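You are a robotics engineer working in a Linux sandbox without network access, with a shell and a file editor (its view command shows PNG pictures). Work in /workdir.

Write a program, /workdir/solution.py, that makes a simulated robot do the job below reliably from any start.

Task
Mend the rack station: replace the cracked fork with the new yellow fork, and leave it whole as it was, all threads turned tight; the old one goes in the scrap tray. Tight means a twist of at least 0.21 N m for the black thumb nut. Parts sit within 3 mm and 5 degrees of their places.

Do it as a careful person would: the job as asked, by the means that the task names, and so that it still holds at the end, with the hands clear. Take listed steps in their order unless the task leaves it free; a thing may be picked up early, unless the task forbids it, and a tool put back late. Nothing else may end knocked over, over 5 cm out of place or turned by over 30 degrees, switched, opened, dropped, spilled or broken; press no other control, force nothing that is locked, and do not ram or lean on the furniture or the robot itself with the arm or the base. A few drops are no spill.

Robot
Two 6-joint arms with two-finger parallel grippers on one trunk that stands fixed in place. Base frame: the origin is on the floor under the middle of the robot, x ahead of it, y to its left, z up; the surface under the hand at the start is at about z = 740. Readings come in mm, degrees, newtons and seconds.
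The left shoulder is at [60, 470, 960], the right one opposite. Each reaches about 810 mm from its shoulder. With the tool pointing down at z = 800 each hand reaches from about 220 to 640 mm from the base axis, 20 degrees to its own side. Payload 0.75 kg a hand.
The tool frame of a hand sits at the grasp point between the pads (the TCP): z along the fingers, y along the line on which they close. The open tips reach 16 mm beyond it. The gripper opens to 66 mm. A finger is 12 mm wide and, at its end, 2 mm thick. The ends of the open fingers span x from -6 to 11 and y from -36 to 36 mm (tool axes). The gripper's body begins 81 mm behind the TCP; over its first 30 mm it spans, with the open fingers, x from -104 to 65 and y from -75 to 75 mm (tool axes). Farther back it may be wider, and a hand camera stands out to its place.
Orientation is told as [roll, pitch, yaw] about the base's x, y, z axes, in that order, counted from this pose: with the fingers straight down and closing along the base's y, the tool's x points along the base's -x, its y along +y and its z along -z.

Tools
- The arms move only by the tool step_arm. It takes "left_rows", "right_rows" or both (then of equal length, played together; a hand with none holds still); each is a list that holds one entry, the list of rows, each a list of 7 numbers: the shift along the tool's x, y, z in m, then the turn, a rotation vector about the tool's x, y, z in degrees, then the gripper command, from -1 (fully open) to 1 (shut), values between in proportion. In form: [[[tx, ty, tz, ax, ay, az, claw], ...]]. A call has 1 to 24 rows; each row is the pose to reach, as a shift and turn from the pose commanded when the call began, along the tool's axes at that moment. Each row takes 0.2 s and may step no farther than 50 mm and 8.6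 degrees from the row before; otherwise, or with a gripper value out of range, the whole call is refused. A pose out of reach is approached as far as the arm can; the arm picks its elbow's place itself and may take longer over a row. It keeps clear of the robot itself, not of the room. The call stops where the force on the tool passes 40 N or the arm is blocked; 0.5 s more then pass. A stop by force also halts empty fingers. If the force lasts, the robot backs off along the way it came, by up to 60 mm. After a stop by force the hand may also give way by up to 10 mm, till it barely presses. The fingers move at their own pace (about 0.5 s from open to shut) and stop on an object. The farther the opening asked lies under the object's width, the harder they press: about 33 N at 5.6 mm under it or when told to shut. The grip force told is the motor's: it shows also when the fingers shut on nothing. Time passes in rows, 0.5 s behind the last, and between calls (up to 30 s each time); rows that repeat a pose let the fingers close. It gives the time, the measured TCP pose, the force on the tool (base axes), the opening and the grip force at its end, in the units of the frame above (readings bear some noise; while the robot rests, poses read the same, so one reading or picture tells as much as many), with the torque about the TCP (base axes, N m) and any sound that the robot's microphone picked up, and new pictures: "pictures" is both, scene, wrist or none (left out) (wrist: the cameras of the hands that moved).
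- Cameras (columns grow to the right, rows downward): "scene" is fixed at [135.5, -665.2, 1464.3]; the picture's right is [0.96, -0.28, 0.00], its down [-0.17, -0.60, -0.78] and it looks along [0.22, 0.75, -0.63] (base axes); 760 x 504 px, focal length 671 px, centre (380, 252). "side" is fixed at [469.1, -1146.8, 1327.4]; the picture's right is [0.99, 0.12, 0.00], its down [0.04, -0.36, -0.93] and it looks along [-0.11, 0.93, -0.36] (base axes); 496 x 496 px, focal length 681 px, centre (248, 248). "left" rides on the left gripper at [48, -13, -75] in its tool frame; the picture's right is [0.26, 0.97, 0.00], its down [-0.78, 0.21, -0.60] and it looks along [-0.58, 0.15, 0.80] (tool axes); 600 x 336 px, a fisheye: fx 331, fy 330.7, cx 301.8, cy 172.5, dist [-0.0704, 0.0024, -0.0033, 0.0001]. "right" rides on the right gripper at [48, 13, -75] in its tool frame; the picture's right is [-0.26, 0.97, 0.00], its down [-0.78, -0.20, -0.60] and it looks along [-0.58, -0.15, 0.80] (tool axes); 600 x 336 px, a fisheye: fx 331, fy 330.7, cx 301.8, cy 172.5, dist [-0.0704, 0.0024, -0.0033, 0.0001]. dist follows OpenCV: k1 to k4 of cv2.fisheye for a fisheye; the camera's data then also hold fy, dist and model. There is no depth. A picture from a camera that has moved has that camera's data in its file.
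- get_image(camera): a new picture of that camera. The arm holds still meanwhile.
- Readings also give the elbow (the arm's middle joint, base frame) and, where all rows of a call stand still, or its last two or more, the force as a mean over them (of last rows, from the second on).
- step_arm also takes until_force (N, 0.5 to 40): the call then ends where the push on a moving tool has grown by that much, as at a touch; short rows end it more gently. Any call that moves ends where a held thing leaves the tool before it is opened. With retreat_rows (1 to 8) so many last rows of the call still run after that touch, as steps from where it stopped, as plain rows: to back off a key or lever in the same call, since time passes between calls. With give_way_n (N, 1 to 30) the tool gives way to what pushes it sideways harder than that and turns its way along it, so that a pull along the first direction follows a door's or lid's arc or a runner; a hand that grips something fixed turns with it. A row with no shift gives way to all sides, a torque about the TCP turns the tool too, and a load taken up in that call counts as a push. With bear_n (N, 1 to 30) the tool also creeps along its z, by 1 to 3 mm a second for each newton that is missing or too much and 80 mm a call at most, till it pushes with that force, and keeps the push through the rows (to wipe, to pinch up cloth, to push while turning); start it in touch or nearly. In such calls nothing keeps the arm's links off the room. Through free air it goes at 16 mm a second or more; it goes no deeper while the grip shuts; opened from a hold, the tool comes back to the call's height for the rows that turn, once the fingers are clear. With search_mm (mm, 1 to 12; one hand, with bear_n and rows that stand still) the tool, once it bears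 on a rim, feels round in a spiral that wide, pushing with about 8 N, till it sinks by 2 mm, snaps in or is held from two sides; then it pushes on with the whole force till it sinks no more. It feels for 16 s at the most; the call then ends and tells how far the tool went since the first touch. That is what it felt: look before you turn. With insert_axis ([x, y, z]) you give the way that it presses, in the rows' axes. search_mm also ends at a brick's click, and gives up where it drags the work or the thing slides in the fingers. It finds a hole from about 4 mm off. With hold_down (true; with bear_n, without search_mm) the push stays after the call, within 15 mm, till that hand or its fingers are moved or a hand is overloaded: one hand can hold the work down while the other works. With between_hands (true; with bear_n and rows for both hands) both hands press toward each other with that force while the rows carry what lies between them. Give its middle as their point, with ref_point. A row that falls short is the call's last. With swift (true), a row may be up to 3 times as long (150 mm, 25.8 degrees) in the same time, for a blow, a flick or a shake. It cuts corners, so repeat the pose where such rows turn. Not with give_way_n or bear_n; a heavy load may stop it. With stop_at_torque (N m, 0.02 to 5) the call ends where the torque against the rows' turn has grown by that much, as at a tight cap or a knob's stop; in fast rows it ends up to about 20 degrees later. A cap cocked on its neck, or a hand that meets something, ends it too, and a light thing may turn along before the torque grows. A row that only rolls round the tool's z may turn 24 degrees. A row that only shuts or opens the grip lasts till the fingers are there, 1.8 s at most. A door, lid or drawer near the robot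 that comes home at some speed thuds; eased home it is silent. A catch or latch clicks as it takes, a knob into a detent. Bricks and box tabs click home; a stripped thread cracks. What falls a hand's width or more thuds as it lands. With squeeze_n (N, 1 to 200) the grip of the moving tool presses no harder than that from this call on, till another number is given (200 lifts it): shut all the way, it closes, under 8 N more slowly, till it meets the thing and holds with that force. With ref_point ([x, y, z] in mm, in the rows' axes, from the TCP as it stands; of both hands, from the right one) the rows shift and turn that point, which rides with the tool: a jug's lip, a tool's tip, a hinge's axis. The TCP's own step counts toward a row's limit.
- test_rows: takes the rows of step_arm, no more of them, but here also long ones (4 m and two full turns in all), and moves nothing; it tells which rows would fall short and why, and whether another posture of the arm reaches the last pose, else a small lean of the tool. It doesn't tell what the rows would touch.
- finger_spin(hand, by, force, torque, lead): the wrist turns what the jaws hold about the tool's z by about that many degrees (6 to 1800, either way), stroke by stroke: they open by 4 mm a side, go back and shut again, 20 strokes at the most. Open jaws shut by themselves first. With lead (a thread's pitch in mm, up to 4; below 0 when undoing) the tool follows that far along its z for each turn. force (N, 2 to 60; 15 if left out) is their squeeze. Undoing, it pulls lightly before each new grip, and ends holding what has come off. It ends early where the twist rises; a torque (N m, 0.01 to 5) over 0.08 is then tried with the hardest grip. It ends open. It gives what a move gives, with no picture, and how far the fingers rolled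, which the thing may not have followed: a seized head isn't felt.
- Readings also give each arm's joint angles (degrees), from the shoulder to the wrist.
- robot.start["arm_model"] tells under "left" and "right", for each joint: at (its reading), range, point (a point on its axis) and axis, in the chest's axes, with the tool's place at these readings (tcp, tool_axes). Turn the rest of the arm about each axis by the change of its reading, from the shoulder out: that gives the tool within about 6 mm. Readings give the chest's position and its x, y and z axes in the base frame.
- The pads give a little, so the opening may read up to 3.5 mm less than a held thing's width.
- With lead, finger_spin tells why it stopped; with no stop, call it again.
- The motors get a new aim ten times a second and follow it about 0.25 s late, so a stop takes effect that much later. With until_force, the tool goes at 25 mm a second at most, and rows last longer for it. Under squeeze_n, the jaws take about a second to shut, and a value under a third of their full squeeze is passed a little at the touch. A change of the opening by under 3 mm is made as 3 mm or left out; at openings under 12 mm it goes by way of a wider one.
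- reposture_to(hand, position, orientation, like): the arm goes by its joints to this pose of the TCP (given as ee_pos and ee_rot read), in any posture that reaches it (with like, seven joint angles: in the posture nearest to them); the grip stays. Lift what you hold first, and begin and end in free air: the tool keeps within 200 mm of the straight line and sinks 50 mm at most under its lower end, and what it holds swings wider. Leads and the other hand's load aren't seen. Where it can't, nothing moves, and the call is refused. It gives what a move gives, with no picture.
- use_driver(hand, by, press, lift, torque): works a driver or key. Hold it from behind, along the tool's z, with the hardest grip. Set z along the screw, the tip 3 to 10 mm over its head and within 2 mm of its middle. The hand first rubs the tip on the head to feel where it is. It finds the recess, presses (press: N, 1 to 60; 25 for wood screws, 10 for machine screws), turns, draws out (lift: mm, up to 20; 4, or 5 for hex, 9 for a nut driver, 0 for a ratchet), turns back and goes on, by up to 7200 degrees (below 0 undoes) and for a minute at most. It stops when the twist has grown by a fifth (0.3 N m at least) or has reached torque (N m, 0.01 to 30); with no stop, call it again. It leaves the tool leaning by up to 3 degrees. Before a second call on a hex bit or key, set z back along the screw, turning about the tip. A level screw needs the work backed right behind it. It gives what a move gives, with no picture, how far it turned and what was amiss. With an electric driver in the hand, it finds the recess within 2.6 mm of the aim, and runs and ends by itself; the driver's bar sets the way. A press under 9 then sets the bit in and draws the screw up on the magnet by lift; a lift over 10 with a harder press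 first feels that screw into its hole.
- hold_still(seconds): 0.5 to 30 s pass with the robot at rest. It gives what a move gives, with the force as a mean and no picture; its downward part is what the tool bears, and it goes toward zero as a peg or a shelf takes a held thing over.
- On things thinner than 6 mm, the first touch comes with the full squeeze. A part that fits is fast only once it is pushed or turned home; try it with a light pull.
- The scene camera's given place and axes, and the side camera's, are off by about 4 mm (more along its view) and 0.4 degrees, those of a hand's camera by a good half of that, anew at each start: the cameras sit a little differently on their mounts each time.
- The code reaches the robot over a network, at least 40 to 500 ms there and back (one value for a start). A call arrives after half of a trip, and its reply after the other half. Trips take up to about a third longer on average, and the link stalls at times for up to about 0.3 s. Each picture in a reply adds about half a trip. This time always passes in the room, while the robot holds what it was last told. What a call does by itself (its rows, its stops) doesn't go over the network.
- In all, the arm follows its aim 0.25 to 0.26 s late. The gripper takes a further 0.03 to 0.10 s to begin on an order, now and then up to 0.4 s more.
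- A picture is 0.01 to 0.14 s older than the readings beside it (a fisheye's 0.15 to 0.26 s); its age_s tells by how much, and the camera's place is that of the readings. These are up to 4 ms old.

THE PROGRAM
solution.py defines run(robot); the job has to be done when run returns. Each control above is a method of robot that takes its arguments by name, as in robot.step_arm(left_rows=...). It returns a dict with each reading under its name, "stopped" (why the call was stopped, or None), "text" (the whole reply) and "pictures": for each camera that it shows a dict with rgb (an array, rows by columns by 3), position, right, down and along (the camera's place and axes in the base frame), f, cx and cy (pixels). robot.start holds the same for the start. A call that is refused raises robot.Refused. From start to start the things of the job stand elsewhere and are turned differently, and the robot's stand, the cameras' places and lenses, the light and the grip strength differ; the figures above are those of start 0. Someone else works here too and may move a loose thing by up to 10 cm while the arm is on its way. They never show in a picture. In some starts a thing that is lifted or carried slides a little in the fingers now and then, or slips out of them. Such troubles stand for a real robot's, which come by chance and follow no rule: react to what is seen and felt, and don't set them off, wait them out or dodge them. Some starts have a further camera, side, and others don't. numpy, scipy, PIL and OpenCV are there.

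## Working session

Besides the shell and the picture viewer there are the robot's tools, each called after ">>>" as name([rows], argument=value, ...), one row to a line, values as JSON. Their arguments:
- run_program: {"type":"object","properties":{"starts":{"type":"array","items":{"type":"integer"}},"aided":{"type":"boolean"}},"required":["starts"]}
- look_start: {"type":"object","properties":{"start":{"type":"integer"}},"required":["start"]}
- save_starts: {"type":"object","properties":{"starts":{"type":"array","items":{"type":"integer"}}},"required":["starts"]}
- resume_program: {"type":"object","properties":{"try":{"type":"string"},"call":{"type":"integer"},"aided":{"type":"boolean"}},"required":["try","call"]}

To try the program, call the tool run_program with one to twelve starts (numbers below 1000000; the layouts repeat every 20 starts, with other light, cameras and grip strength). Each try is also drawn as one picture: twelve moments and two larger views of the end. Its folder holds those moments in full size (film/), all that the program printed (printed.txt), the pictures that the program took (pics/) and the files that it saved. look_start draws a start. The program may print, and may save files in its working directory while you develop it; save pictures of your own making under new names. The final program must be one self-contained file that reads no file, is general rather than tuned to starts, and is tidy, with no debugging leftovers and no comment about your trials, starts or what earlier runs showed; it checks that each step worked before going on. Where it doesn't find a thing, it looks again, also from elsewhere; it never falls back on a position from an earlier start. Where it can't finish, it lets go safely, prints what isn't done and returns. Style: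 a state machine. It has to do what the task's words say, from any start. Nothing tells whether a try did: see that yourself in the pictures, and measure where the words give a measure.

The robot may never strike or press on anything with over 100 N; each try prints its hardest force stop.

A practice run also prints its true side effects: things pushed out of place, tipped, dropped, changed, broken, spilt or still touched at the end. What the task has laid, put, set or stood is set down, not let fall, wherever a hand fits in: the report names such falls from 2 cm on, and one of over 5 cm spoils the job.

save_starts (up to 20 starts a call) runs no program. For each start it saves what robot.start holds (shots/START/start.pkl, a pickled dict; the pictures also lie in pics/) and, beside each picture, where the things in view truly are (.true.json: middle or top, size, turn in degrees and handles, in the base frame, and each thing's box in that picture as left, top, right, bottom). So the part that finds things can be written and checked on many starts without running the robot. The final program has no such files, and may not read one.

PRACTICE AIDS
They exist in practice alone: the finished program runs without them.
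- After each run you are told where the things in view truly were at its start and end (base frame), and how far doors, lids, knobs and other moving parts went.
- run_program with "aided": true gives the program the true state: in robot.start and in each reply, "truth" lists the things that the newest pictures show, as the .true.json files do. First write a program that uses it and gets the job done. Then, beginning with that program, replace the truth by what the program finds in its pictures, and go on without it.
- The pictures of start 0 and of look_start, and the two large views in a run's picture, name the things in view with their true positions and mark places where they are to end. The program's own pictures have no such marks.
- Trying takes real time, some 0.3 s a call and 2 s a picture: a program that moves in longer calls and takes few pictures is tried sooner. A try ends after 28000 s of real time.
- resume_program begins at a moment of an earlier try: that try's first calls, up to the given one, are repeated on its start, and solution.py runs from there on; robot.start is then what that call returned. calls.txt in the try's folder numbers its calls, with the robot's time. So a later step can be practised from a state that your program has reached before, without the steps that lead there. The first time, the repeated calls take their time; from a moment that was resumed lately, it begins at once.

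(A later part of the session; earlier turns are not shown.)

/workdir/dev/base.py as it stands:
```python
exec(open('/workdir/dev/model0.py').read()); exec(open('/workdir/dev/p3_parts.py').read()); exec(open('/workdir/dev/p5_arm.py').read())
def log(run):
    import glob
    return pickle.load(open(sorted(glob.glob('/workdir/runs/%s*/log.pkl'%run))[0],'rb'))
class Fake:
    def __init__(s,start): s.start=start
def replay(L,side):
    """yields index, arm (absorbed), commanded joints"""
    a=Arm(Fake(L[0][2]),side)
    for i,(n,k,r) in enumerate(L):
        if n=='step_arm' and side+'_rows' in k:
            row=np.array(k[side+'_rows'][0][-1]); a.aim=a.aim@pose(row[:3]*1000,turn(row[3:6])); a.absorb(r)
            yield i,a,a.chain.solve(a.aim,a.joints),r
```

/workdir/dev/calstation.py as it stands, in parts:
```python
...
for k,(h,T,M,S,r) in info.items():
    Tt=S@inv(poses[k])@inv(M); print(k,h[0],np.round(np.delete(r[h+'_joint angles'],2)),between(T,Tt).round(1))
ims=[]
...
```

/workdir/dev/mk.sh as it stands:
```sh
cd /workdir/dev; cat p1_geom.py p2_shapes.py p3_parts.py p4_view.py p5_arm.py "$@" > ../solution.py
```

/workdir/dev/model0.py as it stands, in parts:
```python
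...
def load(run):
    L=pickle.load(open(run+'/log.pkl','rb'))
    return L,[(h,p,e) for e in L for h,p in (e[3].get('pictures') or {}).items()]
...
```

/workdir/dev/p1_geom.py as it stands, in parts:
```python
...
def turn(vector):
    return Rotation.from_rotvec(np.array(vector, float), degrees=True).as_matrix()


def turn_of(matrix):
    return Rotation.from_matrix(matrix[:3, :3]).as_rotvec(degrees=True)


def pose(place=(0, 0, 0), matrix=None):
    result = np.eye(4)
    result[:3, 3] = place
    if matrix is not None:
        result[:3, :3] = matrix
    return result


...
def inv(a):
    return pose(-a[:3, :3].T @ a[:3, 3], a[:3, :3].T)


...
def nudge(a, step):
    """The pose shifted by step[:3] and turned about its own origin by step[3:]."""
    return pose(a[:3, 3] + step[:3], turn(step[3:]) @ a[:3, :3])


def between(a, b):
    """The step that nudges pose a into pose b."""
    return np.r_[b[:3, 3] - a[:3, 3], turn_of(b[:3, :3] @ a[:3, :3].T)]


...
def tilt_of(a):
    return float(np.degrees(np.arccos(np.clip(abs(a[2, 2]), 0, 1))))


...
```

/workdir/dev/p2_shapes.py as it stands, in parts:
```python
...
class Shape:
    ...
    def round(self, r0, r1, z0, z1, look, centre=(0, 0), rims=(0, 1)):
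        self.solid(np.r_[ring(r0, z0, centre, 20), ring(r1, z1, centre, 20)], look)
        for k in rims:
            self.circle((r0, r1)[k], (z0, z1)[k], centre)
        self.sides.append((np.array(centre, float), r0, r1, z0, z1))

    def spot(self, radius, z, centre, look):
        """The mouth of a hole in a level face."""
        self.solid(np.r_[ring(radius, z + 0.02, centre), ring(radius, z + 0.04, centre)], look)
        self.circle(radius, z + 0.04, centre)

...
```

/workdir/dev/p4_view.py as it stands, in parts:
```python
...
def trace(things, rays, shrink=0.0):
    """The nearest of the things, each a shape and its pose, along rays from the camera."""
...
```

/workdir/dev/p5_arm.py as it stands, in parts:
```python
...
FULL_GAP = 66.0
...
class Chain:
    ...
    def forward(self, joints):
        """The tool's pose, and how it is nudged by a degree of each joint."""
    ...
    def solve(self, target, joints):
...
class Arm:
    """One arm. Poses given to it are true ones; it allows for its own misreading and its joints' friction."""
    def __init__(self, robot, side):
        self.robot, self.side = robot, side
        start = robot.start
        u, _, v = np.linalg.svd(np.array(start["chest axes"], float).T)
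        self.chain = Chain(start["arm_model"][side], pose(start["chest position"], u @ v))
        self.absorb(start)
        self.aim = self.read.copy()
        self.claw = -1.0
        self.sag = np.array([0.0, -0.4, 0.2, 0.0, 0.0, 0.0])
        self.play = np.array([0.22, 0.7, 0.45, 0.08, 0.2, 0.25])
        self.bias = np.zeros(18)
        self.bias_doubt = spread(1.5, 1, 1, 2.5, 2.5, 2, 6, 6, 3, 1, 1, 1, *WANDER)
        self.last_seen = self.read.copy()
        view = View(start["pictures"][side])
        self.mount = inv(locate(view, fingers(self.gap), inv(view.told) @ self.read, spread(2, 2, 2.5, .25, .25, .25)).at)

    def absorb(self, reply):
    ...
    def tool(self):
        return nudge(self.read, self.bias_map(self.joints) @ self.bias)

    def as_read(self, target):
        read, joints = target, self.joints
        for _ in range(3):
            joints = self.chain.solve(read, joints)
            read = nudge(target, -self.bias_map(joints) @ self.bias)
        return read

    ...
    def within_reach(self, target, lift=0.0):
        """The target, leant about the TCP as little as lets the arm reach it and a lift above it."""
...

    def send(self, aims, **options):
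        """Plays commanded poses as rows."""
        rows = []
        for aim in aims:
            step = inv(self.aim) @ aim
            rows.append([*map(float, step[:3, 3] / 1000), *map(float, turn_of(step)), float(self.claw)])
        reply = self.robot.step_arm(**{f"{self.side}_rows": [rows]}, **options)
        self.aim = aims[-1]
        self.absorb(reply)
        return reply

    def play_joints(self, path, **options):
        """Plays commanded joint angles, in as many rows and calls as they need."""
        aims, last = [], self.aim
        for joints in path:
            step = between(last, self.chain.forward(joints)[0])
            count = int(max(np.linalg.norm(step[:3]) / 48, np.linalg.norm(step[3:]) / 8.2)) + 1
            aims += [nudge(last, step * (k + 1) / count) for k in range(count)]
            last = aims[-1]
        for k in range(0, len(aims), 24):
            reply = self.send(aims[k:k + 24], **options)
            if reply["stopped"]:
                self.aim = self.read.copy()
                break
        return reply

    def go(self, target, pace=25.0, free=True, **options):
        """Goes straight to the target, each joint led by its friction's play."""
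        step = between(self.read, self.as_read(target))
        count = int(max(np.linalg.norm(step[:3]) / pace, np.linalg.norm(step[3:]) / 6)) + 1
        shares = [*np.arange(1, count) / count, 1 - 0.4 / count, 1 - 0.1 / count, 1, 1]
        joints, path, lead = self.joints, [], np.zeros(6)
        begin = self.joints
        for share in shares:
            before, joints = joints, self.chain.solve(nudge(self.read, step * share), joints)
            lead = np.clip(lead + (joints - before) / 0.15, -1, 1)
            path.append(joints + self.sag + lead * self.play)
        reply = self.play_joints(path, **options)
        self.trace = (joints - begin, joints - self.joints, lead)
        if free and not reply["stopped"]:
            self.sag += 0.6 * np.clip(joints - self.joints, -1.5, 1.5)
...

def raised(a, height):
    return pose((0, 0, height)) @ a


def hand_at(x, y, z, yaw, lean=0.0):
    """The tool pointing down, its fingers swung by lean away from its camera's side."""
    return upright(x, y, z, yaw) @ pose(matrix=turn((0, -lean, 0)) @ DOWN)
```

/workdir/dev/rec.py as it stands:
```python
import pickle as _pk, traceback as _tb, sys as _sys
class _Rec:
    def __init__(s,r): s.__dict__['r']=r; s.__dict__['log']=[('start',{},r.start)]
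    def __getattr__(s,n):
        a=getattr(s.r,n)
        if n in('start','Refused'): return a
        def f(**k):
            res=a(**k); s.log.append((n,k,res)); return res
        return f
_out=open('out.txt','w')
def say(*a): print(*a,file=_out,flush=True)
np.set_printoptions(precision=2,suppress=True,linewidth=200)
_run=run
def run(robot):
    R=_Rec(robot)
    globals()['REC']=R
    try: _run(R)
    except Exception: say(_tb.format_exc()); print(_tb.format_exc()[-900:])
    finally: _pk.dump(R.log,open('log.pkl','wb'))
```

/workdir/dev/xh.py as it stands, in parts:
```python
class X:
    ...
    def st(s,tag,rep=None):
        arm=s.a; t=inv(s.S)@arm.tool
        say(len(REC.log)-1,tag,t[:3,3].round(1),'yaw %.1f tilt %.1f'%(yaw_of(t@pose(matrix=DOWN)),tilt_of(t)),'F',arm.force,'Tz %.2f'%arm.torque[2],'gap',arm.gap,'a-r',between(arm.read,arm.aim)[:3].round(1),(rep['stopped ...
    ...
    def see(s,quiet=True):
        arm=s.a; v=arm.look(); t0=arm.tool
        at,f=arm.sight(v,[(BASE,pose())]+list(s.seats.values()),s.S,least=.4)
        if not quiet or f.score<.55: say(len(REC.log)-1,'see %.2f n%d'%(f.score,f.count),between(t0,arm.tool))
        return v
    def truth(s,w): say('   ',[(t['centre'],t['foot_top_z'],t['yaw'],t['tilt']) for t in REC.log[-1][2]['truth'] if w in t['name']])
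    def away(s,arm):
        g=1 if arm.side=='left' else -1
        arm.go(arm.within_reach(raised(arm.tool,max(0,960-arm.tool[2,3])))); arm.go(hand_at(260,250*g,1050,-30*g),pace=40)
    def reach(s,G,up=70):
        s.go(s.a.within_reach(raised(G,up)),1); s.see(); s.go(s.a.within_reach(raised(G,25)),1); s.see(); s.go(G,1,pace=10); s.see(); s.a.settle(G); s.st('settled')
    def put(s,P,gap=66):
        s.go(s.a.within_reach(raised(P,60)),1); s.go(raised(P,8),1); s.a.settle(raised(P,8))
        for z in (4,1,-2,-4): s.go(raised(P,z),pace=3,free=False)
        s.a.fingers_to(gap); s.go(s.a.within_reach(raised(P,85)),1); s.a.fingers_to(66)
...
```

View /workdir/v/m.png

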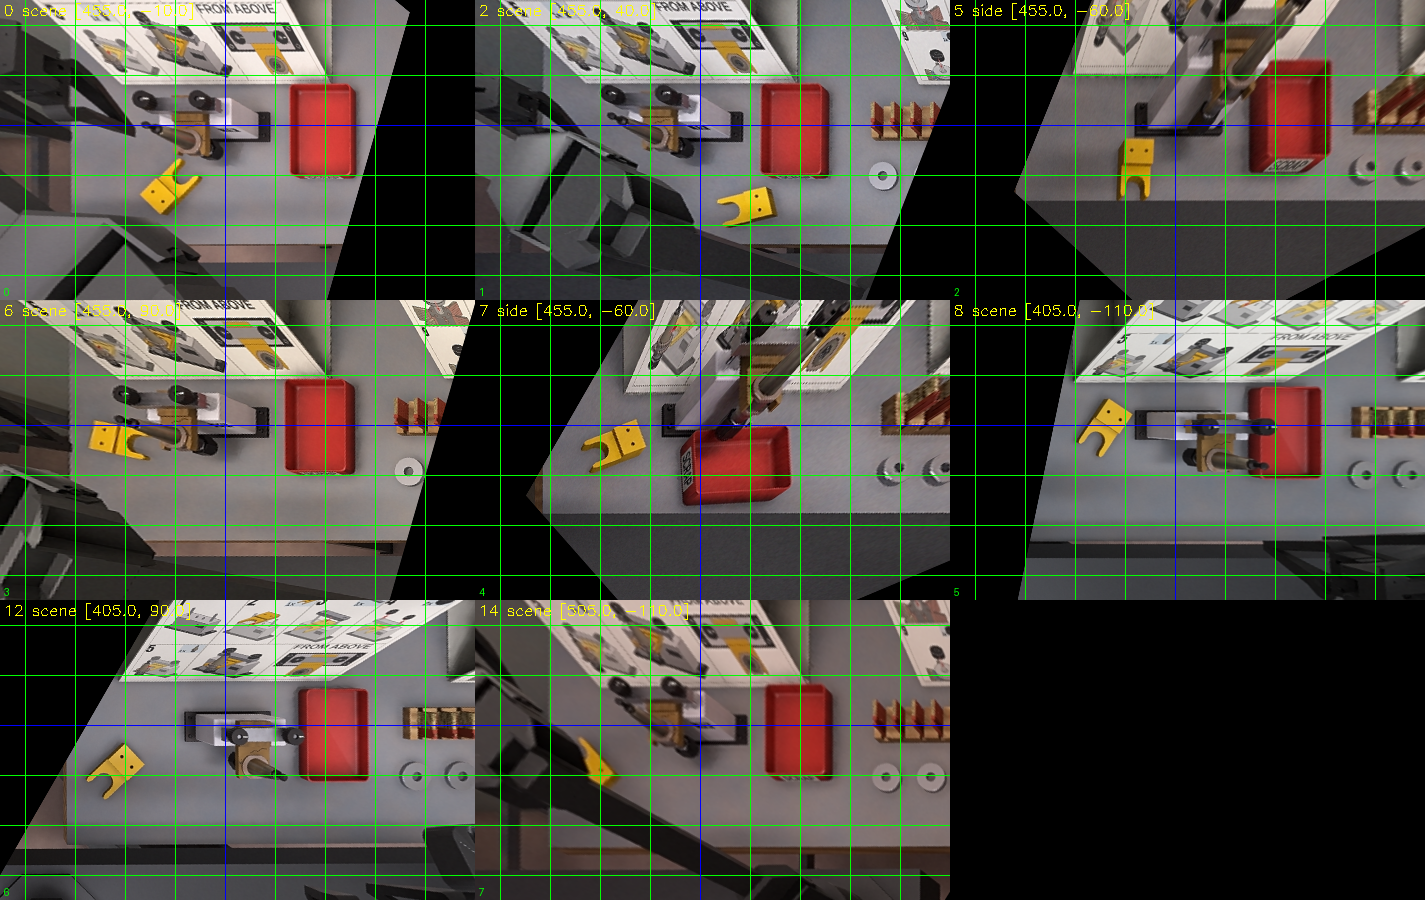

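```bash
cd /workdir
python3 - <<'EOF'
s=open('dev/p5_arm.py').read()
s=s.replace('''        self.sag = np.array([0.0, -0.4, 0.2, 0.0, 0.0, 0.0])
        self.play = np.array([0.22, 0.7, 0.45, 0.08, 0.2, 0.25])
''','''        self.sag = np.array([0.0, -0.5, 0.2, 0.0, 0.0, 0.0])
        self.play = np.array([0.22, 0.8, 0.45, 0.08, 0.2, 0.25])
        self.lead = np.zeros(6)
''')
a=s.index('    def send(self'); b=s.index('def raised')
s=s[:a]+'''    def send(self, aims, **options):
        """Plays commanded poses as rows."""
        rows = []
        for aim in aims:
            step = inv(self.aim) @ aim
            rows.append([*map(float, step[:3, 3] / 1000), *map(float, turn_of(step)), float(self.claw)])
        reply = self.robot.step_arm(**{f"{self.side}_rows": [rows]}, **options)
        self.absorb(reply)
        self.aim = self.read if reply["stopped"] or "out of reach" in reply["text"] else aims[-1]
        return reply

    def play_joints(self, path, **options):
        """Plays commanded joint angles, in as many rows and calls as they need."""
        aims, last = [], self.aim
        for joints in path:
            step = between(last, self.chain.forward(joints)[0])
            count = int(max(np.linalg.norm(step[:3]) / 48, np.linalg.norm(step[3:]) / 8.2)) + 1
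            aims += [nudge(last, step * (k + 1) / count) for k in range(count)]
            last = aims[-1]
        for k in range(0, len(aims), 24):
            reply = self.send(aims[k:k + 24], **options)
            if reply["stopped"]:
                break
        return reply

    def follow(self, way, free=True, **options):
        """Goes through these joint angles, each joint led by its friction's play; free moves teach that play."""
        begin, path = self.joints, []
        for before, joints in zip([begin, *way], way):
            self.lead = np.clip(self.lead + (joints - before) / 0.1, -1, 1)
            path.append(joints + self.sag + self.lead * self.play)
        reply = self.play_joints(path, **options)
        self.trace = (begin, way[-1], self.joints, path[-1], self.lead)
        if free and not reply["stopped"]:
            short = np.clip(way[-1] - self.joints, -1, 1) * (np.abs(self.lead) > 0.9)
            self.sag += 0.4 * short
            self.play = np.clip(self.play + 0.25 * short * self.lead, 0, 1.6)
        return reply

    def go(self, target, pace=25.0, free=True, **options):
        """Goes straight to the target."""
        step = between(self.read, self.as_read(target))
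        count = int(max(np.linalg.norm(step[:3]) / pace, np.linalg.norm(step[3:]) / 6)) + 1
        joints, way = self.joints, []
        for share in [*np.arange(1, count) / count, 1 - 0.4 / count, 1 - 0.1 / count, 1, 1]:
            joints = self.chain.solve(nudge(self.read, step * share), joints)
            way.append(joints)
        return self.follow(way, free, **options)

    def settle(self, target, flat=0.7, height=1.0, tries=6):
        """Comes at the target anew from just above until it is met."""
        goal = self.as_read(target)
        joints = self.chain.solve(goal, self.joints)
        back = np.array([0.25, 0.35, 0.35, 0.3, -0.5, 0.4])
        for k in range(tries + 1):
            miss = between(self.read, goal)
            self.tries = k
            if np.linalg.norm(miss[:2]) <= flat and abs(miss[2]) <= height and np.abs(miss[3:]).max() <= flat:
                return True
            if k < tries:
                self.follow([joints - back] * 3)
                self.follow([joints - back * share for share in (0.6, 0.3, 0.1, 0, 0)])
        return False

    @property
    def twist(self):
        """Where the wrist stands in its range, clockwise from above."""
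        return self.joints[5] * np.sign(self.chain.axes[5] @ self.chain.tool[:3, 2])

    def roll(self, angle, pace=23.0, **options):
        """Turns the wrist alone; above zero is clockwise from above."""
        count = int(abs(angle) / pace) + 1
        return self.send([self.aim @ pose(matrix=turn((0, 0, angle * (k + 1) / count))) for k in range(count)], **options)

    def fingers_to(self, gap, **options):
        self.claw = 1 - 2 * gap / FULL_GAP
        return self.send([self.aim] * 2, **options)


'''+s[b:]
open('dev/p5_arm.py','w').write(s)
s=open('dev/xh.py').read()
s=s[:s.index('    def put(')]+'''    def put(s,P,gap=66,up=130):
        s.go(s.a.within_reach(raised(P,up)),1); s.go(raised(P,8),1); s.a.settle(raised(P,8),1.5,1.5)
        for z in (4,1,-2,-4): s.go(raised(P,z),z>0,pace=3,free=False)
        s.a.fingers_to(gap); s.go(s.a.within_reach(raised(P,up)),1); s.a.fingers_to(66)
    def holder_out(s,spot):
        a=s.a; G=a.within_reach(s.S@hand_at(-60,0,104,60))
        s.go(a.within_reach(raised(G,110)),1); s.see(); s.reach(G,75)
        a.fingers_to(0)
        for x in (-8,-16,-24,-32,-42,-55): s.go(pose((x,0,1.5))@G,1,pace=4,free=False)
        del s.seats['holder']
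        s.put(pose((spot[0]+60,spot[1],-28))@G,up=85); s.see(); s.truth('holder')
    def unscrew(s,g):
        a=s.a; G=a.within_reach(s.S@hand_at(0,48*g,120,-50*g),25)
        s.reach(G); s.see(); del s.seats[a.side]
        a.fingers_to(42)
        for k in range(12):
            a.roll(160-a.twist)
            T=raised(G,k*1.1); T=T@pose(matrix=turn((0,0,turn_of(inv(T)@a.tool)[2])))
            a.settle(T,1.2,1.5,3); say('tries',a.tries,a.sag,a.play)
            a.fingers_to(0)
            r=a.roll(-160-a.twist); s.st('rolled',r)
            if k>=5:
                z0=a.tool[2,3]; T=a.tool; s.go(raised(T,5),free=False)
                if a.tool[2,3]>z0+3: break
                s.go(T,1,free=False)
            a.fingers_to(42)
        a.go(raised(a.tool,15)); a.roll(-a.twist); s.see(); s.truth('nut')
'''
s=s.replace("s.st('settled')","s.st('settled %d'%s.a.tries)")
open('dev/xh.py','w').write(s)
s=open('dev/rec.py').read()
open('dev/rec.py','w').write(s+'''
_follow=Arm.follow; _tr=[]
def _f(self,way,free=True,**o):
    r=_follow(self,way,free,**o); _tr.append((self.side,len(REC.log)-1,free,self.gap,*self.trace)); _pk.dump(_tr,open('trace.pkl','wb')); return r
Arm.follow=_f
''')
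EOF
cat > dev/x1.py <<'EOF'

def run(robot):
    x=X(robot); x.away(x.L); x.holder_out((-170,-200)); S=x.S
    x.unscrew(-1); x.put(S@hand_at(-170,-20,24,60),45,150); x.see(); x.truth('nut'); x.away(x.R)
    a=x.a=x.L
    x.unscrew(1); x.put(S@hand_at(-30,220,24,0),45,150); x.see(); x.truth('nut')
    for yaw,p in ((0,(-30,20,150)),(-60,(-20,40,150))):
        x.go(a.within_reach(S@hand_at(*p,yaw))); x.see(False)
    # bar
    G=a.within_reach(S@hand_at(0,10,101,-90),30); say('lean',tilt_of(G))
    x.reach(G); x.see(False); a.fingers_to(0); x.st('shut'); x.see(False); del x.seats['bar']
    for z in (4,8,14,20,28): x.go(raised(G,z),pace=4,free=False)
    x.see(False); x.truth('bar')
    x.put(S@hand_at(-190,200,17,-90),45,130); x.see(); x.truth('bar')
    for yaw,p in ((0,(-30,20,150)),(-60,(-20,40,150))):
        x.go(a.within_reach(S@hand_at(*p,yaw))); x.see(False)
    G=a.within_reach(S@hand_at(-14,0,86,0,20),30); say('lean',tilt_of(G))
    x.reach(G); x.see(False); a.fingers_to(0); x.st('shut'); x.see(False); del x.seats['fork']
    for z in (4,8,14,20,28,45): x.go(raised(G,z),pace=4,free=False)
    x.see(False); x.truth('cracked')
    x.put(S@hand_at(-110,10,16,0,20),66,130); x.see(); x.truth('cracked')
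    for yaw,p in ((0,(-20,10,130,0)),(-60,(-10,10,130,0)),(0,(-10,20,120,25)),(-90,(0,20,130,20))):
        x.go(a.within_reach(S@hand_at(*p[:3],yaw,p[3]))); x.see(False)
EOF
sh dev/mk.sh xh.py x1.py rec.py
```

```text
(no output)
```

>>> run_program(starts=[0], aided=true)

```text
start 0: the program ran to its end; ended at 717 s after 388 calls; force stops 10, the hardest at 50 N; side effects: none; picture: runs/010_start0/film.png
truly, at the start (base frame, mm): yellow fork middle [335.0, 98.0, 747.0], turned 46.0 degrees; clamp bar middle [455.0, -10.0, 830.0], turned -90.0 degrees; empty tool holder middle [395.0, -10.0, 831.0], turned -90.0 degrees; black thumb nut middle [455.0, 38.0, 845.0], turned -90.0 degrees; black thumb nut middle [455.0, -58.0, 845.0], turned -90.0 degrees; cracked fork middle [425.0, -10.0, 817.0], turned -90.0 degrees; fork scrap top [440.0, -210.0, 744.0], turned -90.0 degrees; scrap tray middle [440.0, -210.0, 752.0], turned -90.0 degrees; flange disc middle [355.0, -380.0, 744.0], turned -90.0 degrees; long sanding strip middle [460.0, -380.0, 763.0], turned 0.0 degrees; rack station leaflet middle [637.0, -10.0, 873.0], turned -90.0 degrees; long sanding strip middle [460.0, -418.0, 763.0], turned 0.0 degrees
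truly, at the end (base frame, mm): yellow fork middle [333.0, 100.0, 747.0], turned 45.0 degrees; clamp bar middle [456.0, -9.0, 826.0], turned -90.0 degrees; empty tool holder middle [286.0, -210.0, 802.0], turned -90.0 degrees; black thumb nut middle [423.0, 211.0, 749.0], turned -3.0 degrees; black thumb nut middle [284.0, -32.0, 749.0], turned 138.0 degrees; cracked fork middle [353.0, 11.0, 747.0], turned -87.0 degrees; fork scrap top [440.0, -210.0, 744.0], turned -90.0 degrees; rack station leaflet middle [637.0, -10.0, 873.0], turned -90.0 degrees; scrap tray middle [440.0, -210.0, 752.0], turned -90.0 degrees; flange disc middle [355.0, -380.0, 744.0], turned -90.0 degrees; long sanding strip middle [460.0, -380.0, 763.0], turned 0.0 degrees; flange disc middle [355.0, -470.0, 744.0], turned -90.0 degrees; long sanding strip middle [460.0, -418.0, 763.0], turned 0.0 degrees; long sanding strip middle [460.0, -456.0, 763.0], turned 0.0 degrees; long sanding strip middle [460.0, -494.0, 763.0], turned 0.0 degrees; long strip rack middle [460.0, -475.0, 747.0], turned -90.0 degrees
```

```bash
cd /workdir && cat > dev/o.sh <<'EOF'
sed 's/  */ /g; s/\.0,/,/g; s/\.0\]/]/g; s/\[ /[/g; s/ \]/]/g; s/(the readings.*//; s/the force on the tool passed its limit/FORCE/' /workdir/runs/$1*/out.txt | cut -c1-${2:-170}
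EOF
sh dev/o.sh 010 | grep -v -e rolled -e tries; sh dev/o.sh 010 | grep tries | cut -c1-7 | tr '\n' ' '
```

```text
18 settled 4 [-60. 0.3 104.] yaw 60.2 tilt 0.1 F [0.5 1.2 0.6] Tz 0.05 gap 66.0 a-r [-4.1 -0.6 -4.1] 
30 go [-169.8 -199.6 75.6] yaw 59.9 tilt 0.5 F [0.9 -0.5 3.3] Tz -0.01 gap 29.5 a-r [-0.2 -2. -3.3] 
31 go [-169.7 -199.6 75.5] yaw 59.9 tilt 0.5 F [-0.6 -2.3 7.9] Tz 0.02 gap 29.5 a-r [-1.3 -1.1 -5.1] 
 [([286, -210, 802], [740, 865], -90, 0)]
53 settled 6 [1.2 -48.8 120.8] yaw 49.7 tilt 0.0 F [-0.3 0.1 0.7] Tz -0.04 gap 65.5 a-r [-2.4 1. -0.2] 
107 go [-0.6 -48.1 127.] yaw -149.6 tilt 0.1 F [-0.5 -1.5 -16.3] Tz 0.08 gap 28.2 a-r [-0.9 2.8 19.5] 
115 go [-0.9 -48.3 129.] yaw -150.1 tilt 0.3 F [1.8 0.6 -2.1] Tz 0.02 gap 28.9 a-r [-0.6 3.6 17.6] 
123 go [0.2 -47.1 133.3] yaw -149.9 tilt 0.3 F [-1.2 -0.5 -2.3] Tz 0.04 gap 28.3 a-r [-0.4 2.9 14.] 
 [([455, 38, 845], [836, 855], -90, 0), ([454, -56, 879], [869, 889], 130, 1)]
131 go [-171.3 -21.1 24.] yaw 60.2 tilt 0.2 F [-2.1 -2.5 4.9] Tz 0.03 gap 28.3 a-r [1.2 -1.2 -3.9] 
132 go [-171.2 -21. 24.] yaw 60.1 tilt 0.1 F [-2.8 -3.2 6.9] Tz 0.03 gap 28.3 a-r [1.6 -1.5 -5.9] 
 [([455, 38, 845], [836, 855], -90, 0), ([284, -32, 749], [740, 759], 138, 0)]
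146 settled 1 [-0.1 48.4 119.6] yaw -49.9 tilt 0.4 F [-3.1 4.7 1.2] Tz -0.06 gap 66.0 a-r [-2.1 -0.5 -1.1] 
196 go [0.4 47. 125.4] yaw 110.2 tilt 0.1 F [-2.7 3.8 -8.6] Tz 0.00 gap 28.2 a-r [-1.8 -2.3 8.4] 
204 go [0.3 47.1 131.5] yaw 110.3 tilt 0.1 F [-0.3 1.7 1.2] Tz -0.01 gap 28.9 a-r [-2.4 -2. 1.8] 
216 go [-0.4 48.8 124.7] yaw 110.4 tilt 0.6 F [1.7 -3.3 -0.5] Tz 0.03 gap 28.8 a-r [-1.5 -0.6 5.9] 
228 go [-0.2 47.1 128.4] yaw 110.2 tilt 0.6 F [-3.9 6.4 -0.9] Tz 0.03 gap 28.2 a-r [-2.6 -1.2 1.4] 
240 go [0. 46.7 131.1] yaw 109.9 tilt 0.1 F [-1.9 3.8 -1.8] Tz 0.04 gap 28.9 a-r [-2.3 -1.8 4.6] 
252 go [-0.5 48.8 130.2] yaw 110.3 tilt 0.5 F [-1.6 3.1 -0.6] Tz -0.02 gap 28.3 a-r [-2.3 -1.2 2.1] 
264 go [-0.5 47.4 138.5] yaw 110.5 tilt 0.2 F [-3.2 5.3 -1.9] Tz -0.06 gap 28.9 a-r [-2.4 -1.2 1.] 
267 see 0.48 n451 [-0.61 0.69 -1.66 0.08 -0.08 -0.34]
 [([453, 37, 867], [858, 877], -52, 1), ([284, -32, 749], [740, 759], 138, 0)]
274 go [-30.3 219.1 26.6] yaw -0.1 tilt 0.1 F [-2.8 2.1 13.3] Tz 0.04 gap 28.9 a-r [-0.3 5.8 -7.7] 
275 go [-30.2 219.1 26.6] yaw -0.1 tilt 0.1 F [-5.7 2.7 14.4] Tz 0.00 gap 28.9 a-r [0.7 7.4 -9.7] 
 [([423, 211, 749], [740, 759], -3, 0), ([284, -32, 749], [740, 759], 138, 0)]
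280 go [-28.2 20.6 149.] yaw 0.2 tilt 0.7 F [-3.5 5.8 -0.4] Tz -0.02 gap 66.0 a-r [-2.1 -1.5 0.] 
281 see 0.54 n548 [0.38 -0.24 0.66 0.2 0.18 0.34]
282 go [-20.7 40.5 148.3] yaw -59.8 tilt 0.7 F [-1. 0.4 -1.1] Tz 0.05 gap 66.0 a-r [3.9 1.9 12.] 
283 see 0.53 n708 [0.07 -0.05 -0.13 -0.26 -0.18 -0.11]
lean 6.50000000000002
285 see 0.46 n351 [-0.36 -0.2 0.2 -0.09 -0.05 0.16]
287 see 0.45 n345 [0.06 0.27 -0.2 0.03 -0.07 0.13]
289 see 0.47 n407 [-0.03 0.31 0.16 0.04 -0.04 0.09]
301 settled 6 [1.1 11.1 98.6] yaw -89.5 tilt 6.7 F [3.1 -3.3 5.] Tz -0.11 gap 65.8 a-r [-3.8 0.4 -0.6] 
302 see 0.42 n430 [-0.02 0.17 0.05 0.03 0. -0.01]
303 shut [-2.6 10.6 98.] yaw -89.8 tilt 6.3 F [-1.6 2.6 -0.4] Tz -0.01 gap 45.6 a-r [-0.1 1.1 0.1] 
304 see 0.36 n439 [0. 0. 0. 0. 0. 0.]
305 go [-2.4 11.5 98.6] yaw -90.1 tilt 5.5 F [-3.2 3.8 -3.] Tz 0.05 gap 45.6 a-r [3. 2.8 4.3] 
306 go [-2.5 11.4 99.4] yaw -90.2 tilt 5.6 F [4. -5.7 -4.4] Tz 0.07 gap 45.6 a-r [5.9 1.7 23.] 
307 go [-1.3 11.7 111.6] yaw -90.1 tilt 5.8 F [3.1 -4.9 -4.2] Tz 0.00 gap 45.6 a-r [5.3 1.9 16.8] 
308 go [-0.7 12.1 124.7] yaw -89.9 tilt 6.0 F [-3.5 4. -4.] Tz -0.01 gap 45.6 a-r [2.4 -0.4 9.7] 
309 go [-1.3 12.5 121.9] yaw -89.8 tilt 5.3 F [-3.7 5.9 -3.5] Tz -0.02 gap 45.6 a-r [-0.8 -1.3 5.] 
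310 see 0.05 n358 [0. 0. 0. 0. 0. 0.]
 [([455, -9, 854], [847, 861], -90, 1)]
311 go [-13.7 34. 125.2] yaw -89.9 tilt 7.5 F [-2.3 3.9 -1.4] Tz 0.01 gap 18.0 a-r [0. 0. 0.] stopped in row 3 (left hand): FORCE at 41 N 
321 go [-190.9 200.8 15.5] yaw -89.9 tilt 0.3 F [-0.9 2.3 5.7] Tz 0.01 gap 0.0 a-r [-4. 4.4 -2.7] 
322 go [-190.8 200.8 15.4] yaw -89.9 tilt 0.3 F [-1.7 4.7 12.1] Tz 0.01 gap 0.0 a-r [-3.3 4.5 -4.4] 
326 see 0.52 n272 [-0.4 1.08 -0.84 0.21 0.24 0.1]
 [([455, -10, 826], [820, 832], -90, 0)]
327 go [-31.6 19.9 149.2] yaw -0.2 tilt 0.7 F [-3.5 4.9 0.3] Tz -0.02 gap 66.0 a-r [2.2 3.5 0.6] 
328 see 0.35 n497 [0. 0. 0. 0. 0. 0.]
329 go [-20.4 40.4 145.9] yaw -59.9 tilt 1.0 F [2.8 -4.3 0.1] Tz 0.03 gap 66.0 a-r [1.4 3.4 12.5] 
330 see 0.27 n642 [0. 0. 0. 0. 0. 0.]
lean 20.00000000000001
332 see 0.09 n302 [0. 0. 0. 0. 0. 0.]
334 see 0.12 n308 [0. 0. 0. 0. 0. 0.]
336 see 0.12 n297 [0. 0. 0. 0. 0. 0.]
348 settled 6 [-15.2 -3.3 107.6] yaw -0.2 tilt 20.7 F [-1.6 2.8 0.6] Tz -0.02 gap 66.0 a-r [0. 0. 0.] 
349 see 0.12 n296 [0. 0. 0. 0. 0. 0.]
350 shut [-15.5 -3.8 107.7] yaw -0.2 tilt 20.6 F [-0.9 1.4 0.7] Tz 0.04 gap 0.0 a-r [0.3 0.5 -0.1] 
351 see 0.13 n303 [0. 0. 0. 0. 0. 0.]
352 go [-16.7 -6.9 107.6] yaw -0.4 tilt 20.7 F [0.4 -0.5 0.7] Tz -0.02 gap 0.0 a-r [0. 0. 0.] stopped in row 5 (left hand): FORCE at 40 N 
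353 go [-16.7 -7.8 106.1] yaw -0.6 tilt 21.0 F [-11.7 8. 33.9] Tz 0.05 gap 1.6 a-r [9.4 22.1 -50.6] 
354 go [-16.7 -7. 106.1] yaw -0.5 tilt 20.8 F [-9.8 4.5 25.1] Tz 0.13 gap 0.4 a-r [9.9 22.5 -42.8] 
355 go [-16.7 -7.1 106.2] yaw -0.8 tilt 20.6 F [-6.9 0.9 21.6] Tz 0.13 gap 0.4 a-r [9.9 22.2 -37.] 
356 go [-16.9 -3.2 106.5] yaw -0.9 tilt 19.6 F [-3.2 -0.2 3.6] Tz -0.02 gap 0.0 a-r [13.6 13.5 -3.5] 
357 go [-5.6 11.3 113.7] yaw 0.5 tilt 19.2 F [1.6 -1.1 -0.8] Tz 0.03 gap 0.0 a-r [3.6 -2.3 14.5] 
358 see 0.13 n295 [0. 0. 0. 0. 0. 0.]
 [([359, 15, 747], [740, 754], -88, 0)]
375 go [-105.7 7.8 24.2] yaw 0.5 tilt 20.8 F [-1.4 6.3 20.4] Tz 0.03 gap 0.0 a-r [-18.9 4.6 -30.2] 
376 go [-105.5 5.8 24.3] yaw 0.1 tilt 21.0 F [-1.2 5.1 22.2] Tz 0.06 gap 0.0 a-r [-19.1 6.7 -32.3] 
380 see 0.47 n473 [0.08 1.01 -0.62 0.68 0.18 0.38]
 [([353, 11, 747], [740, 754], -87, 0)]
381 go [-40.5 19. 83.] yaw -0.3 tilt 1.5 F [-3.8 4.9 -0.7] Tz 0.05 gap 66.0 a-r [19.4 -8.3 34.9] 
382 see 0.56 n413 [0.34 -0.29 0.15 0.18 0.15 -0.01]
383 go [-60.4 39.3 45.2] yaw -27.3 tilt 5.6 F [0.3 -2. 4.9] Tz 0.14 gap 66.0 a-r [0. 0. 0.] stopped in row 8 (left hand): FORCE at 43 N 
384 see 0.74 n208 [-0.25 0.32 -0.25 -0.06 0.05 0.02]
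385 go [-12.9 10.5 126.2] yaw -0.7 tilt 25.7 F [-0.4 1.7 -1.5] Tz -0.04 gap 66.0 a-r [0.7 -4.4 11.6] 
386 see 0.07 n278 [0. 0. 0. 0. 0. 0.]
387 go [0.1 25.1 114.6] yaw -89.7 tilt 19.0 F [-4.7 2.9 0.2] Tz 0.03 gap 66.0 a-r [3.2 1. -3.2] 
388 see 0.13 n312 [0. 0. 0. 0. 0. 0.]
tries 3 tries 1 tries 3 tries 3 tries 3 tries 1 tries 1 tries 1 tries 3 tries 0 tries 3 tries 3 tries 1 tries 2 tries 1 tries 3 tries 3 tries 3 tries 3 tries 3 
```

View /workdir/runs/010_start0/film.png

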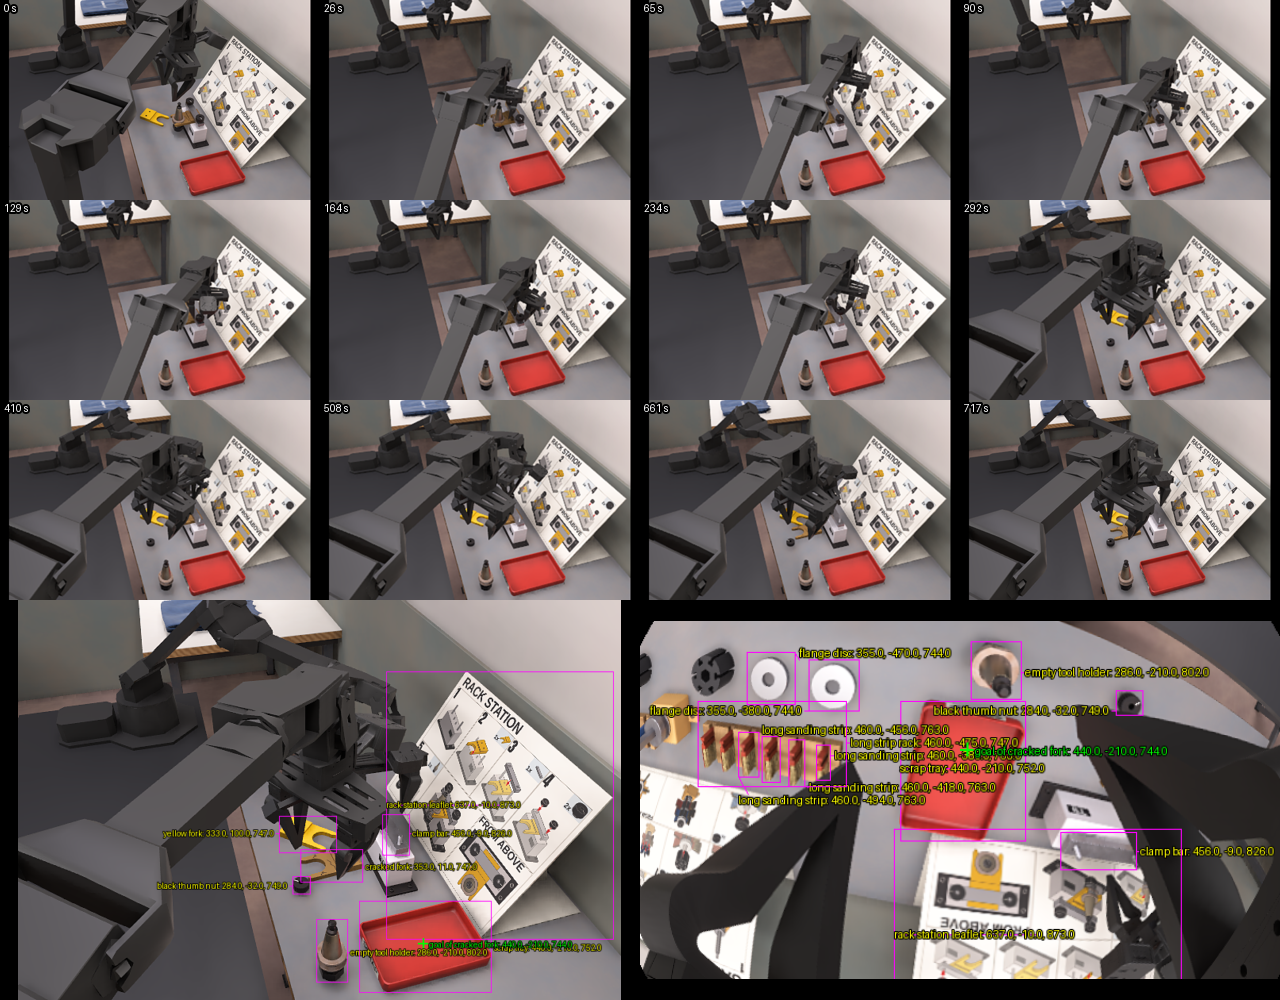

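```bash
cd /workdir
cat > dev/t.py <<'EOF'
exec(open('/workdir/dev/base.py').read())
T=pickle.load(open('runs/010_start0/trace.pkl','rb'))
for side,i,free,gap,b,g,q,c,l in T:
    if (140<=i<=178) or (288<=i<=301): print(i,int(free),' | '.join('%5.2f %5.2f %5.2f'%(g[j]-b[j],q[j]-b[j],c[j]-q[j]) for j in (1,2,4)),' q',q[[1,2]].round(0))
EOF
python3 dev/t.py
```

```text
141 1  1.57  1.73 -0.36 |  5.14  3.99  1.66 | -4.79 -4.31 -0.80  q [58. 28.]
143 1 -0.48  0.50 -1.71 |  6.53  6.52  1.18 | -5.58 -5.82 -0.39  q [59. 34.]
145 1 -1.46 -0.04 -2.24 | -0.10 -0.62  1.37 |  0.62  1.17 -0.90  q [59. 33.]
146 1 -1.07 -0.48 -1.04 |  0.88 -0.19  2.24 | -1.05 -0.13 -1.55  q [58. 33.]
150 1 -1.11 -0.10 -2.57 | -0.09 -1.16  2.34 |  0.19  0.63 -1.24  q [58. 33.]
151 1 -0.66 -0.59 -1.06 |  1.42  2.30  0.95 | -0.94 -2.02 -0.15  q [58. 35.]
152 1 -0.42 -0.34 -2.30 | -1.23 -2.07  1.34 |  1.58  1.90 -0.92  q [57. 33.]
153 1  0.27 -0.09 -0.68 |  1.19  0.99  1.58 | -0.82 -0.91 -0.64  q [57. 34.]
154 1  0.01  0.13 -0.92 | -0.15 -0.26  1.30 |  0.59  0.24 -0.34  q [57. 34.]
155 1  0.23  0.02 -0.67 |  0.46  1.08  0.90 | -0.15 -0.48 -0.31  q [57. 35.]
164 1 -0.38 -0.02 -2.56 | -1.59 -3.74  3.14 |  0.88  2.42 -1.95  q [57. 32.]
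165 1 -0.01 -0.08 -0.72 |  2.50  2.08  1.87 | -2.03 -1.92 -0.93  q [57. 34.]
166 1 -0.28 -0.65 -2.05 |  0.07  0.54  1.26 |  0.39  0.13 -0.58  q [57. 34.]
167 1  0.72  0.32 -0.29 | -0.11  0.38  0.94 | -0.24 -0.88 -0.23  q [57. 35.]
168 1  0.05  0.16 -0.54 | -0.85 -0.79  1.18 |  1.13  1.35 -0.73  q [57. 34.]
169 1  0.24  0.50 -0.76 |  0.29  0.33  1.19 | -0.72 -0.95 -0.37  q [58. 34.]
174 1 -0.82 -0.56 -2.43 | -0.54 -1.23  1.88 |  0.84  1.40 -1.07  q [57. 33.]
175 1  0.09 -0.06 -0.55 |  1.04  1.45  1.06 | -1.06 -1.03 -0.76  q [57. 34.]
176 1 -0.19 -0.32 -2.12 | -0.76 -1.13  1.68 |  0.47  0.86 -1.12  q [57. 33.]
177 1  0.48 -0.02 -0.08 |  0.72  1.08  1.10 | -0.88 -1.33 -0.44  q [57. 34.]
178 1  0.15  0.10 -0.20 | -0.70  0.14  0.47 |  0.95  0.35 -0.11  q [57. 34.]
288 1 -1.39 -0.82 -2.52 |  7.80  7.00  2.62 | -5.65 -6.34 -1.18  q [62. 30.]
290 1 -0.83 -1.16 -2.00 |  0.31  1.39  1.26 |  1.22  1.52 -0.68  q [61. 31.]
291 1  0.68 -0.03 -0.76 | -0.73  0.94  0.02 | -0.80 -2.31  0.04  q [61. 32.]
292 1  0.36  0.31 -0.96 | -2.03 -3.06  1.92 |  2.01  2.51 -0.93  q [61. 29.]
293 1  0.40  0.62 -1.20 |  1.38  0.33  2.41 | -1.00 -0.42 -1.47  q [62. 30.]
294 1 -0.58 -0.18 -2.43 |  0.70  0.44  2.28 | -0.08 -0.33 -1.02  q [61. 30.]
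295 1 -0.05 -0.30 -0.94 |  0.61  0.72  2.08 | -0.25 -0.18 -1.18  q [61. 31.]
296 1 -0.10 -0.01 -1.74 | -0.46 -1.57  2.65 |  0.43  0.72 -1.10  q [61. 29.]
297 1  0.26  0.22 -0.99 |  1.46  1.08  2.64 | -0.79 -0.57 -1.42  q [61. 30.]
298 1 -0.31 -0.10 -2.46 |  0.03 -0.30  2.84 |  0.28  0.59 -1.35  q [61. 30.]
299 1  0.14  0.35 -1.24 |  0.68  0.48  2.92 | -0.81 -0.53 -1.66  q [62. 30.]
300 1 -0.56 -0.56 -2.42 | -0.15  0.13  2.17 |  0.22  0.02 -1.07  q [61. 31.]
301 1  0.35 -0.04 -0.77 |  0.07  1.31  1.61 | -0.29 -1.34 -0.48  q [61. 32.]
```

```bash
cd /workdir && cat > dev/t.py <<'EOF'
exec(open('/workdir/dev/base.py').read())
L=log('010')
for side in ('left','right'):
    D=[];E=[]
    for i,a,c,r in replay(L,side):
        q=np.array(r[side+'_joint angles'])[a.chain.used]
        D.append(a.joints-q); E.append(between(a.chain.forward(q)[0],a.read))
        if side=='left' and 150<=i<=178: print(i,q,D[-1],E[-1])
    print(side,'mean',np.mean(D,0),'sd',np.std(D,0),'cart',np.mean(E,0),np.std(E,0))
EOF
python3 dev/t.py
```

```text
150 [  47.4   58.    33.2    0.6   88.8 -159.7] [-0.01  0.12 -0.11  0.06  0.03  0.01] [ 0.02 -0.14 -0.64 -0.01  0.06  0.02]
151 [  47.4   57.5   35.5    1.2   86.7 -159.2] [-0.01  0.04 -0.12 -0.02  0.1  -0.04] [ 0.13  0.09  0.25  0.03  0.   -0.03]
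152 [  47.3   57.1   33.5    0.5   88.6 -159.8] [-0.07  0.09 -0.18  0.07  0.11 -0.05] [ 0.46  0.24  0.02 -0.03  0.06  0.02]
153 [  47.3   57.1   34.2    0.9   87.9 -159.3] [ 0.03 -0.    0.1  -0.02 -0.1   0.03] [-0.17 -0.15 -0.53  0.01 -0.02  0.  ]
154 [  47.3   57.1   34.3    0.6   87.9 -159.5] [ 0.05  0.13 -0.26 -0.    0.14 -0.04] [-0.19 -0.53  0.01  0.01  0.   -0.09]
155 [  47.3   57.3   35.     0.9   87.6 -159.1] [ 0.06 -0.05  0.11  0.04 -0.04  0.06] [-0.67 -0.38 -0.08 -0.01  0.04 -0.  ]
156 [  47.4   57.3   35.     1.1   87.6 -159. ] [ 0.    0.05 -0.04  0.06  0.03 -0.11] [-0.21 -0.12 -0.3  -0.01  0.07 -0.11]
157 [ 47.4  57.3  34.8   1.1  87.7 159.2] [-0.05 -0.03  0.15  0.03 -0.07 -0.07] [ 0.1   0.44 -0.44  0.01  0.06 -0.01]
158 [ 47.4  57.3  34.8   1.3  88.  159.8] [-0.03 -0.03  0.1   0.05 -0.05 -0.05] [ 0.02  0.24 -0.26 -0.01  0.05 -0.02]
159 [  47.4   57.3   34.3    1.    88.3 -158.7] [ 0.01  0.03  0.13 -0.03 -0.05  0.02] [-0.24  0.24 -0.95  0.1   0.05  0.01]
160 [  47.5   57.1   34.8    1.    87.8 -159.3] [-0.05 -0.03  0.1  -0.04 -0.07 -0.05] [ 0.44  0.51 -0.18  0.03 -0.03 -0.  ]
161 [ 47.4  56.9  34.9   1.   87.9 159.3] [ 0.02  0.11 -0.1  -0.02 -0.03  0.01] [ 0.11 -0.28 -0.59 -0.   -0.03 -0.01]
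162 [ 47.4  57.4  34.1   1.1  88.3 159.6] [ 0.01 -0.03  0.04  0.07 -0.06 -0.09] [-0.2  -0.34  0.11 -0.08  0.01 -0.1 ]
163 [  47.5   57.5   35.3    1.    88.  -158.9] [-0.03 -0.04  0.08  0.04 -0.11  0.06] [ 0.23  0.02  0.   -0.08 -0.02  0.1 ]
164 [  47.3   57.3   31.9    0.6   90.2 -159.3] [-0.02  0.14 -0.25  0.03  0.11 -0.08] [ 0.24 -0.15 -0.11 -0.02  0.02 -0.06]
165 [  47.3   57.2   34.     1.    88.2 -158.9] [ 0.02  0.16 -0.28 -0.02  0.19  0.03] [-0.08 -0.18 -0.15  0.07  0.03  0.  ]
166 [  47.3   56.8   34.1    0.6   88.7 -159. ] [-0.01 -0.09  0.16  0.06 -0.18  0.  ] [ 0.09 -0.2   0.12 -0.13 -0.03  0.02]
167 [  47.4   57.1   34.5    0.8   87.7 -158.9] [ 0.02 -0.07  0.14  0.01 -0.05  0.02] [-0.31  0.01 -0.05  0.01  0.02  0.  ]
168 [  47.4   57.1   34.     0.4   88.9 -158.9] [ 0.01  0.09 -0.14 -0.06  0.1  -0.06] [ 0.08  0.02 -0.14  0.07 -0.02 -0.08]
169 [  47.4   57.7   34.2    1.    88.1 -159. ] [ 0.01 -0.01 -0.01 -0.06 -0.06  0.01] [ 0.3  -0.08  0.21 -0.02 -0.1   0.  ]
170 [  47.4   57.7   34.2    1.1   88.2 -159. ] [ 0.01 -0.02 -0.02  0.    0.01 -0.09] [-0.01 -0.1   0.3  -0.02 -0.02 -0.1 ]
171 [ 47.4  57.4  34.4   1.   88.1 159.7] [ 0.02  0.16 -0.21 -0.03  0.15 -0.08] [-0.09 -0.07 -0.51  0.09  0.04 -0.1 ]
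172 [ 47.4  57.5  34.3   1.2  88.4 160.1] [ 0.04 -0.01  0.05  0.02 -0.06  0.03] [-0.3  -0.32 -0.13 -0.03 -0.   -0.01]
173 [  47.4   57.8   34.3    1.1   88.  -159.2] [ 0.04  0.08 -0.15  0.04  0.13 -0.06] [-0.41 -0.29 -0.05  0.02  0.07 -0.1 ]
174 [  47.    57.4   32.8    0.8   89.6 -160. ] [-0.02 -0.08  0.12 -0.02 -0.07  0.  ] [ 0.19  0.28  0.12  0.   -0.03  0.03]
175 [  47.4   57.2   34.4    1.2   88.5 -159.2] [-0.03  0.06 -0.03  0.03 -0.   -0.03] [ 0.17  0.15 -0.46  0.    0.04  0.01]
176 [  47.3   56.9   33.3    0.5   89.4 -159.8] [-0.01  0.04 -0.06  0.08 -0.05  0.02] [ 0.07 -0.36 -0.05 -0.1   0.01  0.03]
177 [  47.4   56.9   34.3    1.    88.  -159.2] [-0.07  0.01  0.02  0.    0.02 -0.07] [ 0.4   0.59 -0.25  0.04  0.04  0.  ]
178 [  47.4   56.9   34.6    0.5   88.3 -159.6] [-0.06  0.11 -0.14  0.09  0.07 -0.04] [ 0.26  0.14 -0.44 -0.03  0.09  0.02]
left mean [-0.01  0.04 -0.05  0.01  0.02 -0.04] sd [0.03 0.07 0.14 0.04 0.09 0.05] cart [ 0.12  0.03 -0.11  0.    0.01 -0.02] [0.27 0.26 0.33 0.05 0.05 0.05]
right mean [-0.01 -0.01  0.01 -0.01 -0.    0.  ] sd [0.03 0.05 0.09 0.04 0.07 0.05] cart [ 0.11 -0.1   0.02 -0.   -0.01 -0.01] [0.27 0.29 0.36 0.05 0.05 0.05]
```

```bash
cd /workdir && cat > dev/x2.py <<'EOF'

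def run(robot):
    a=Arm(robot,'left')
    a.go(hand_at(455,40,960,-50)); q0=a.joints+[0,-.5,.2,0,0,0]
    def step(d,n=1): a.send([a.chain.forward(q0+d)[0]]*n)
    for j,amp in ((1,2.5),(2,2.5),(4,1.5)):
        for i in range(3): step(np.zeros(6))
        for u in np.r_[np.linspace(0,1,13),np.linspace(1,-1,25),np.linspace(-1,1,25),np.linspace(1,0,13)]: step(np.eye(6)[j]*amp*u)
EOF
sh dev/mk.sh x2.py rec.py
```

```text
(no output)
```

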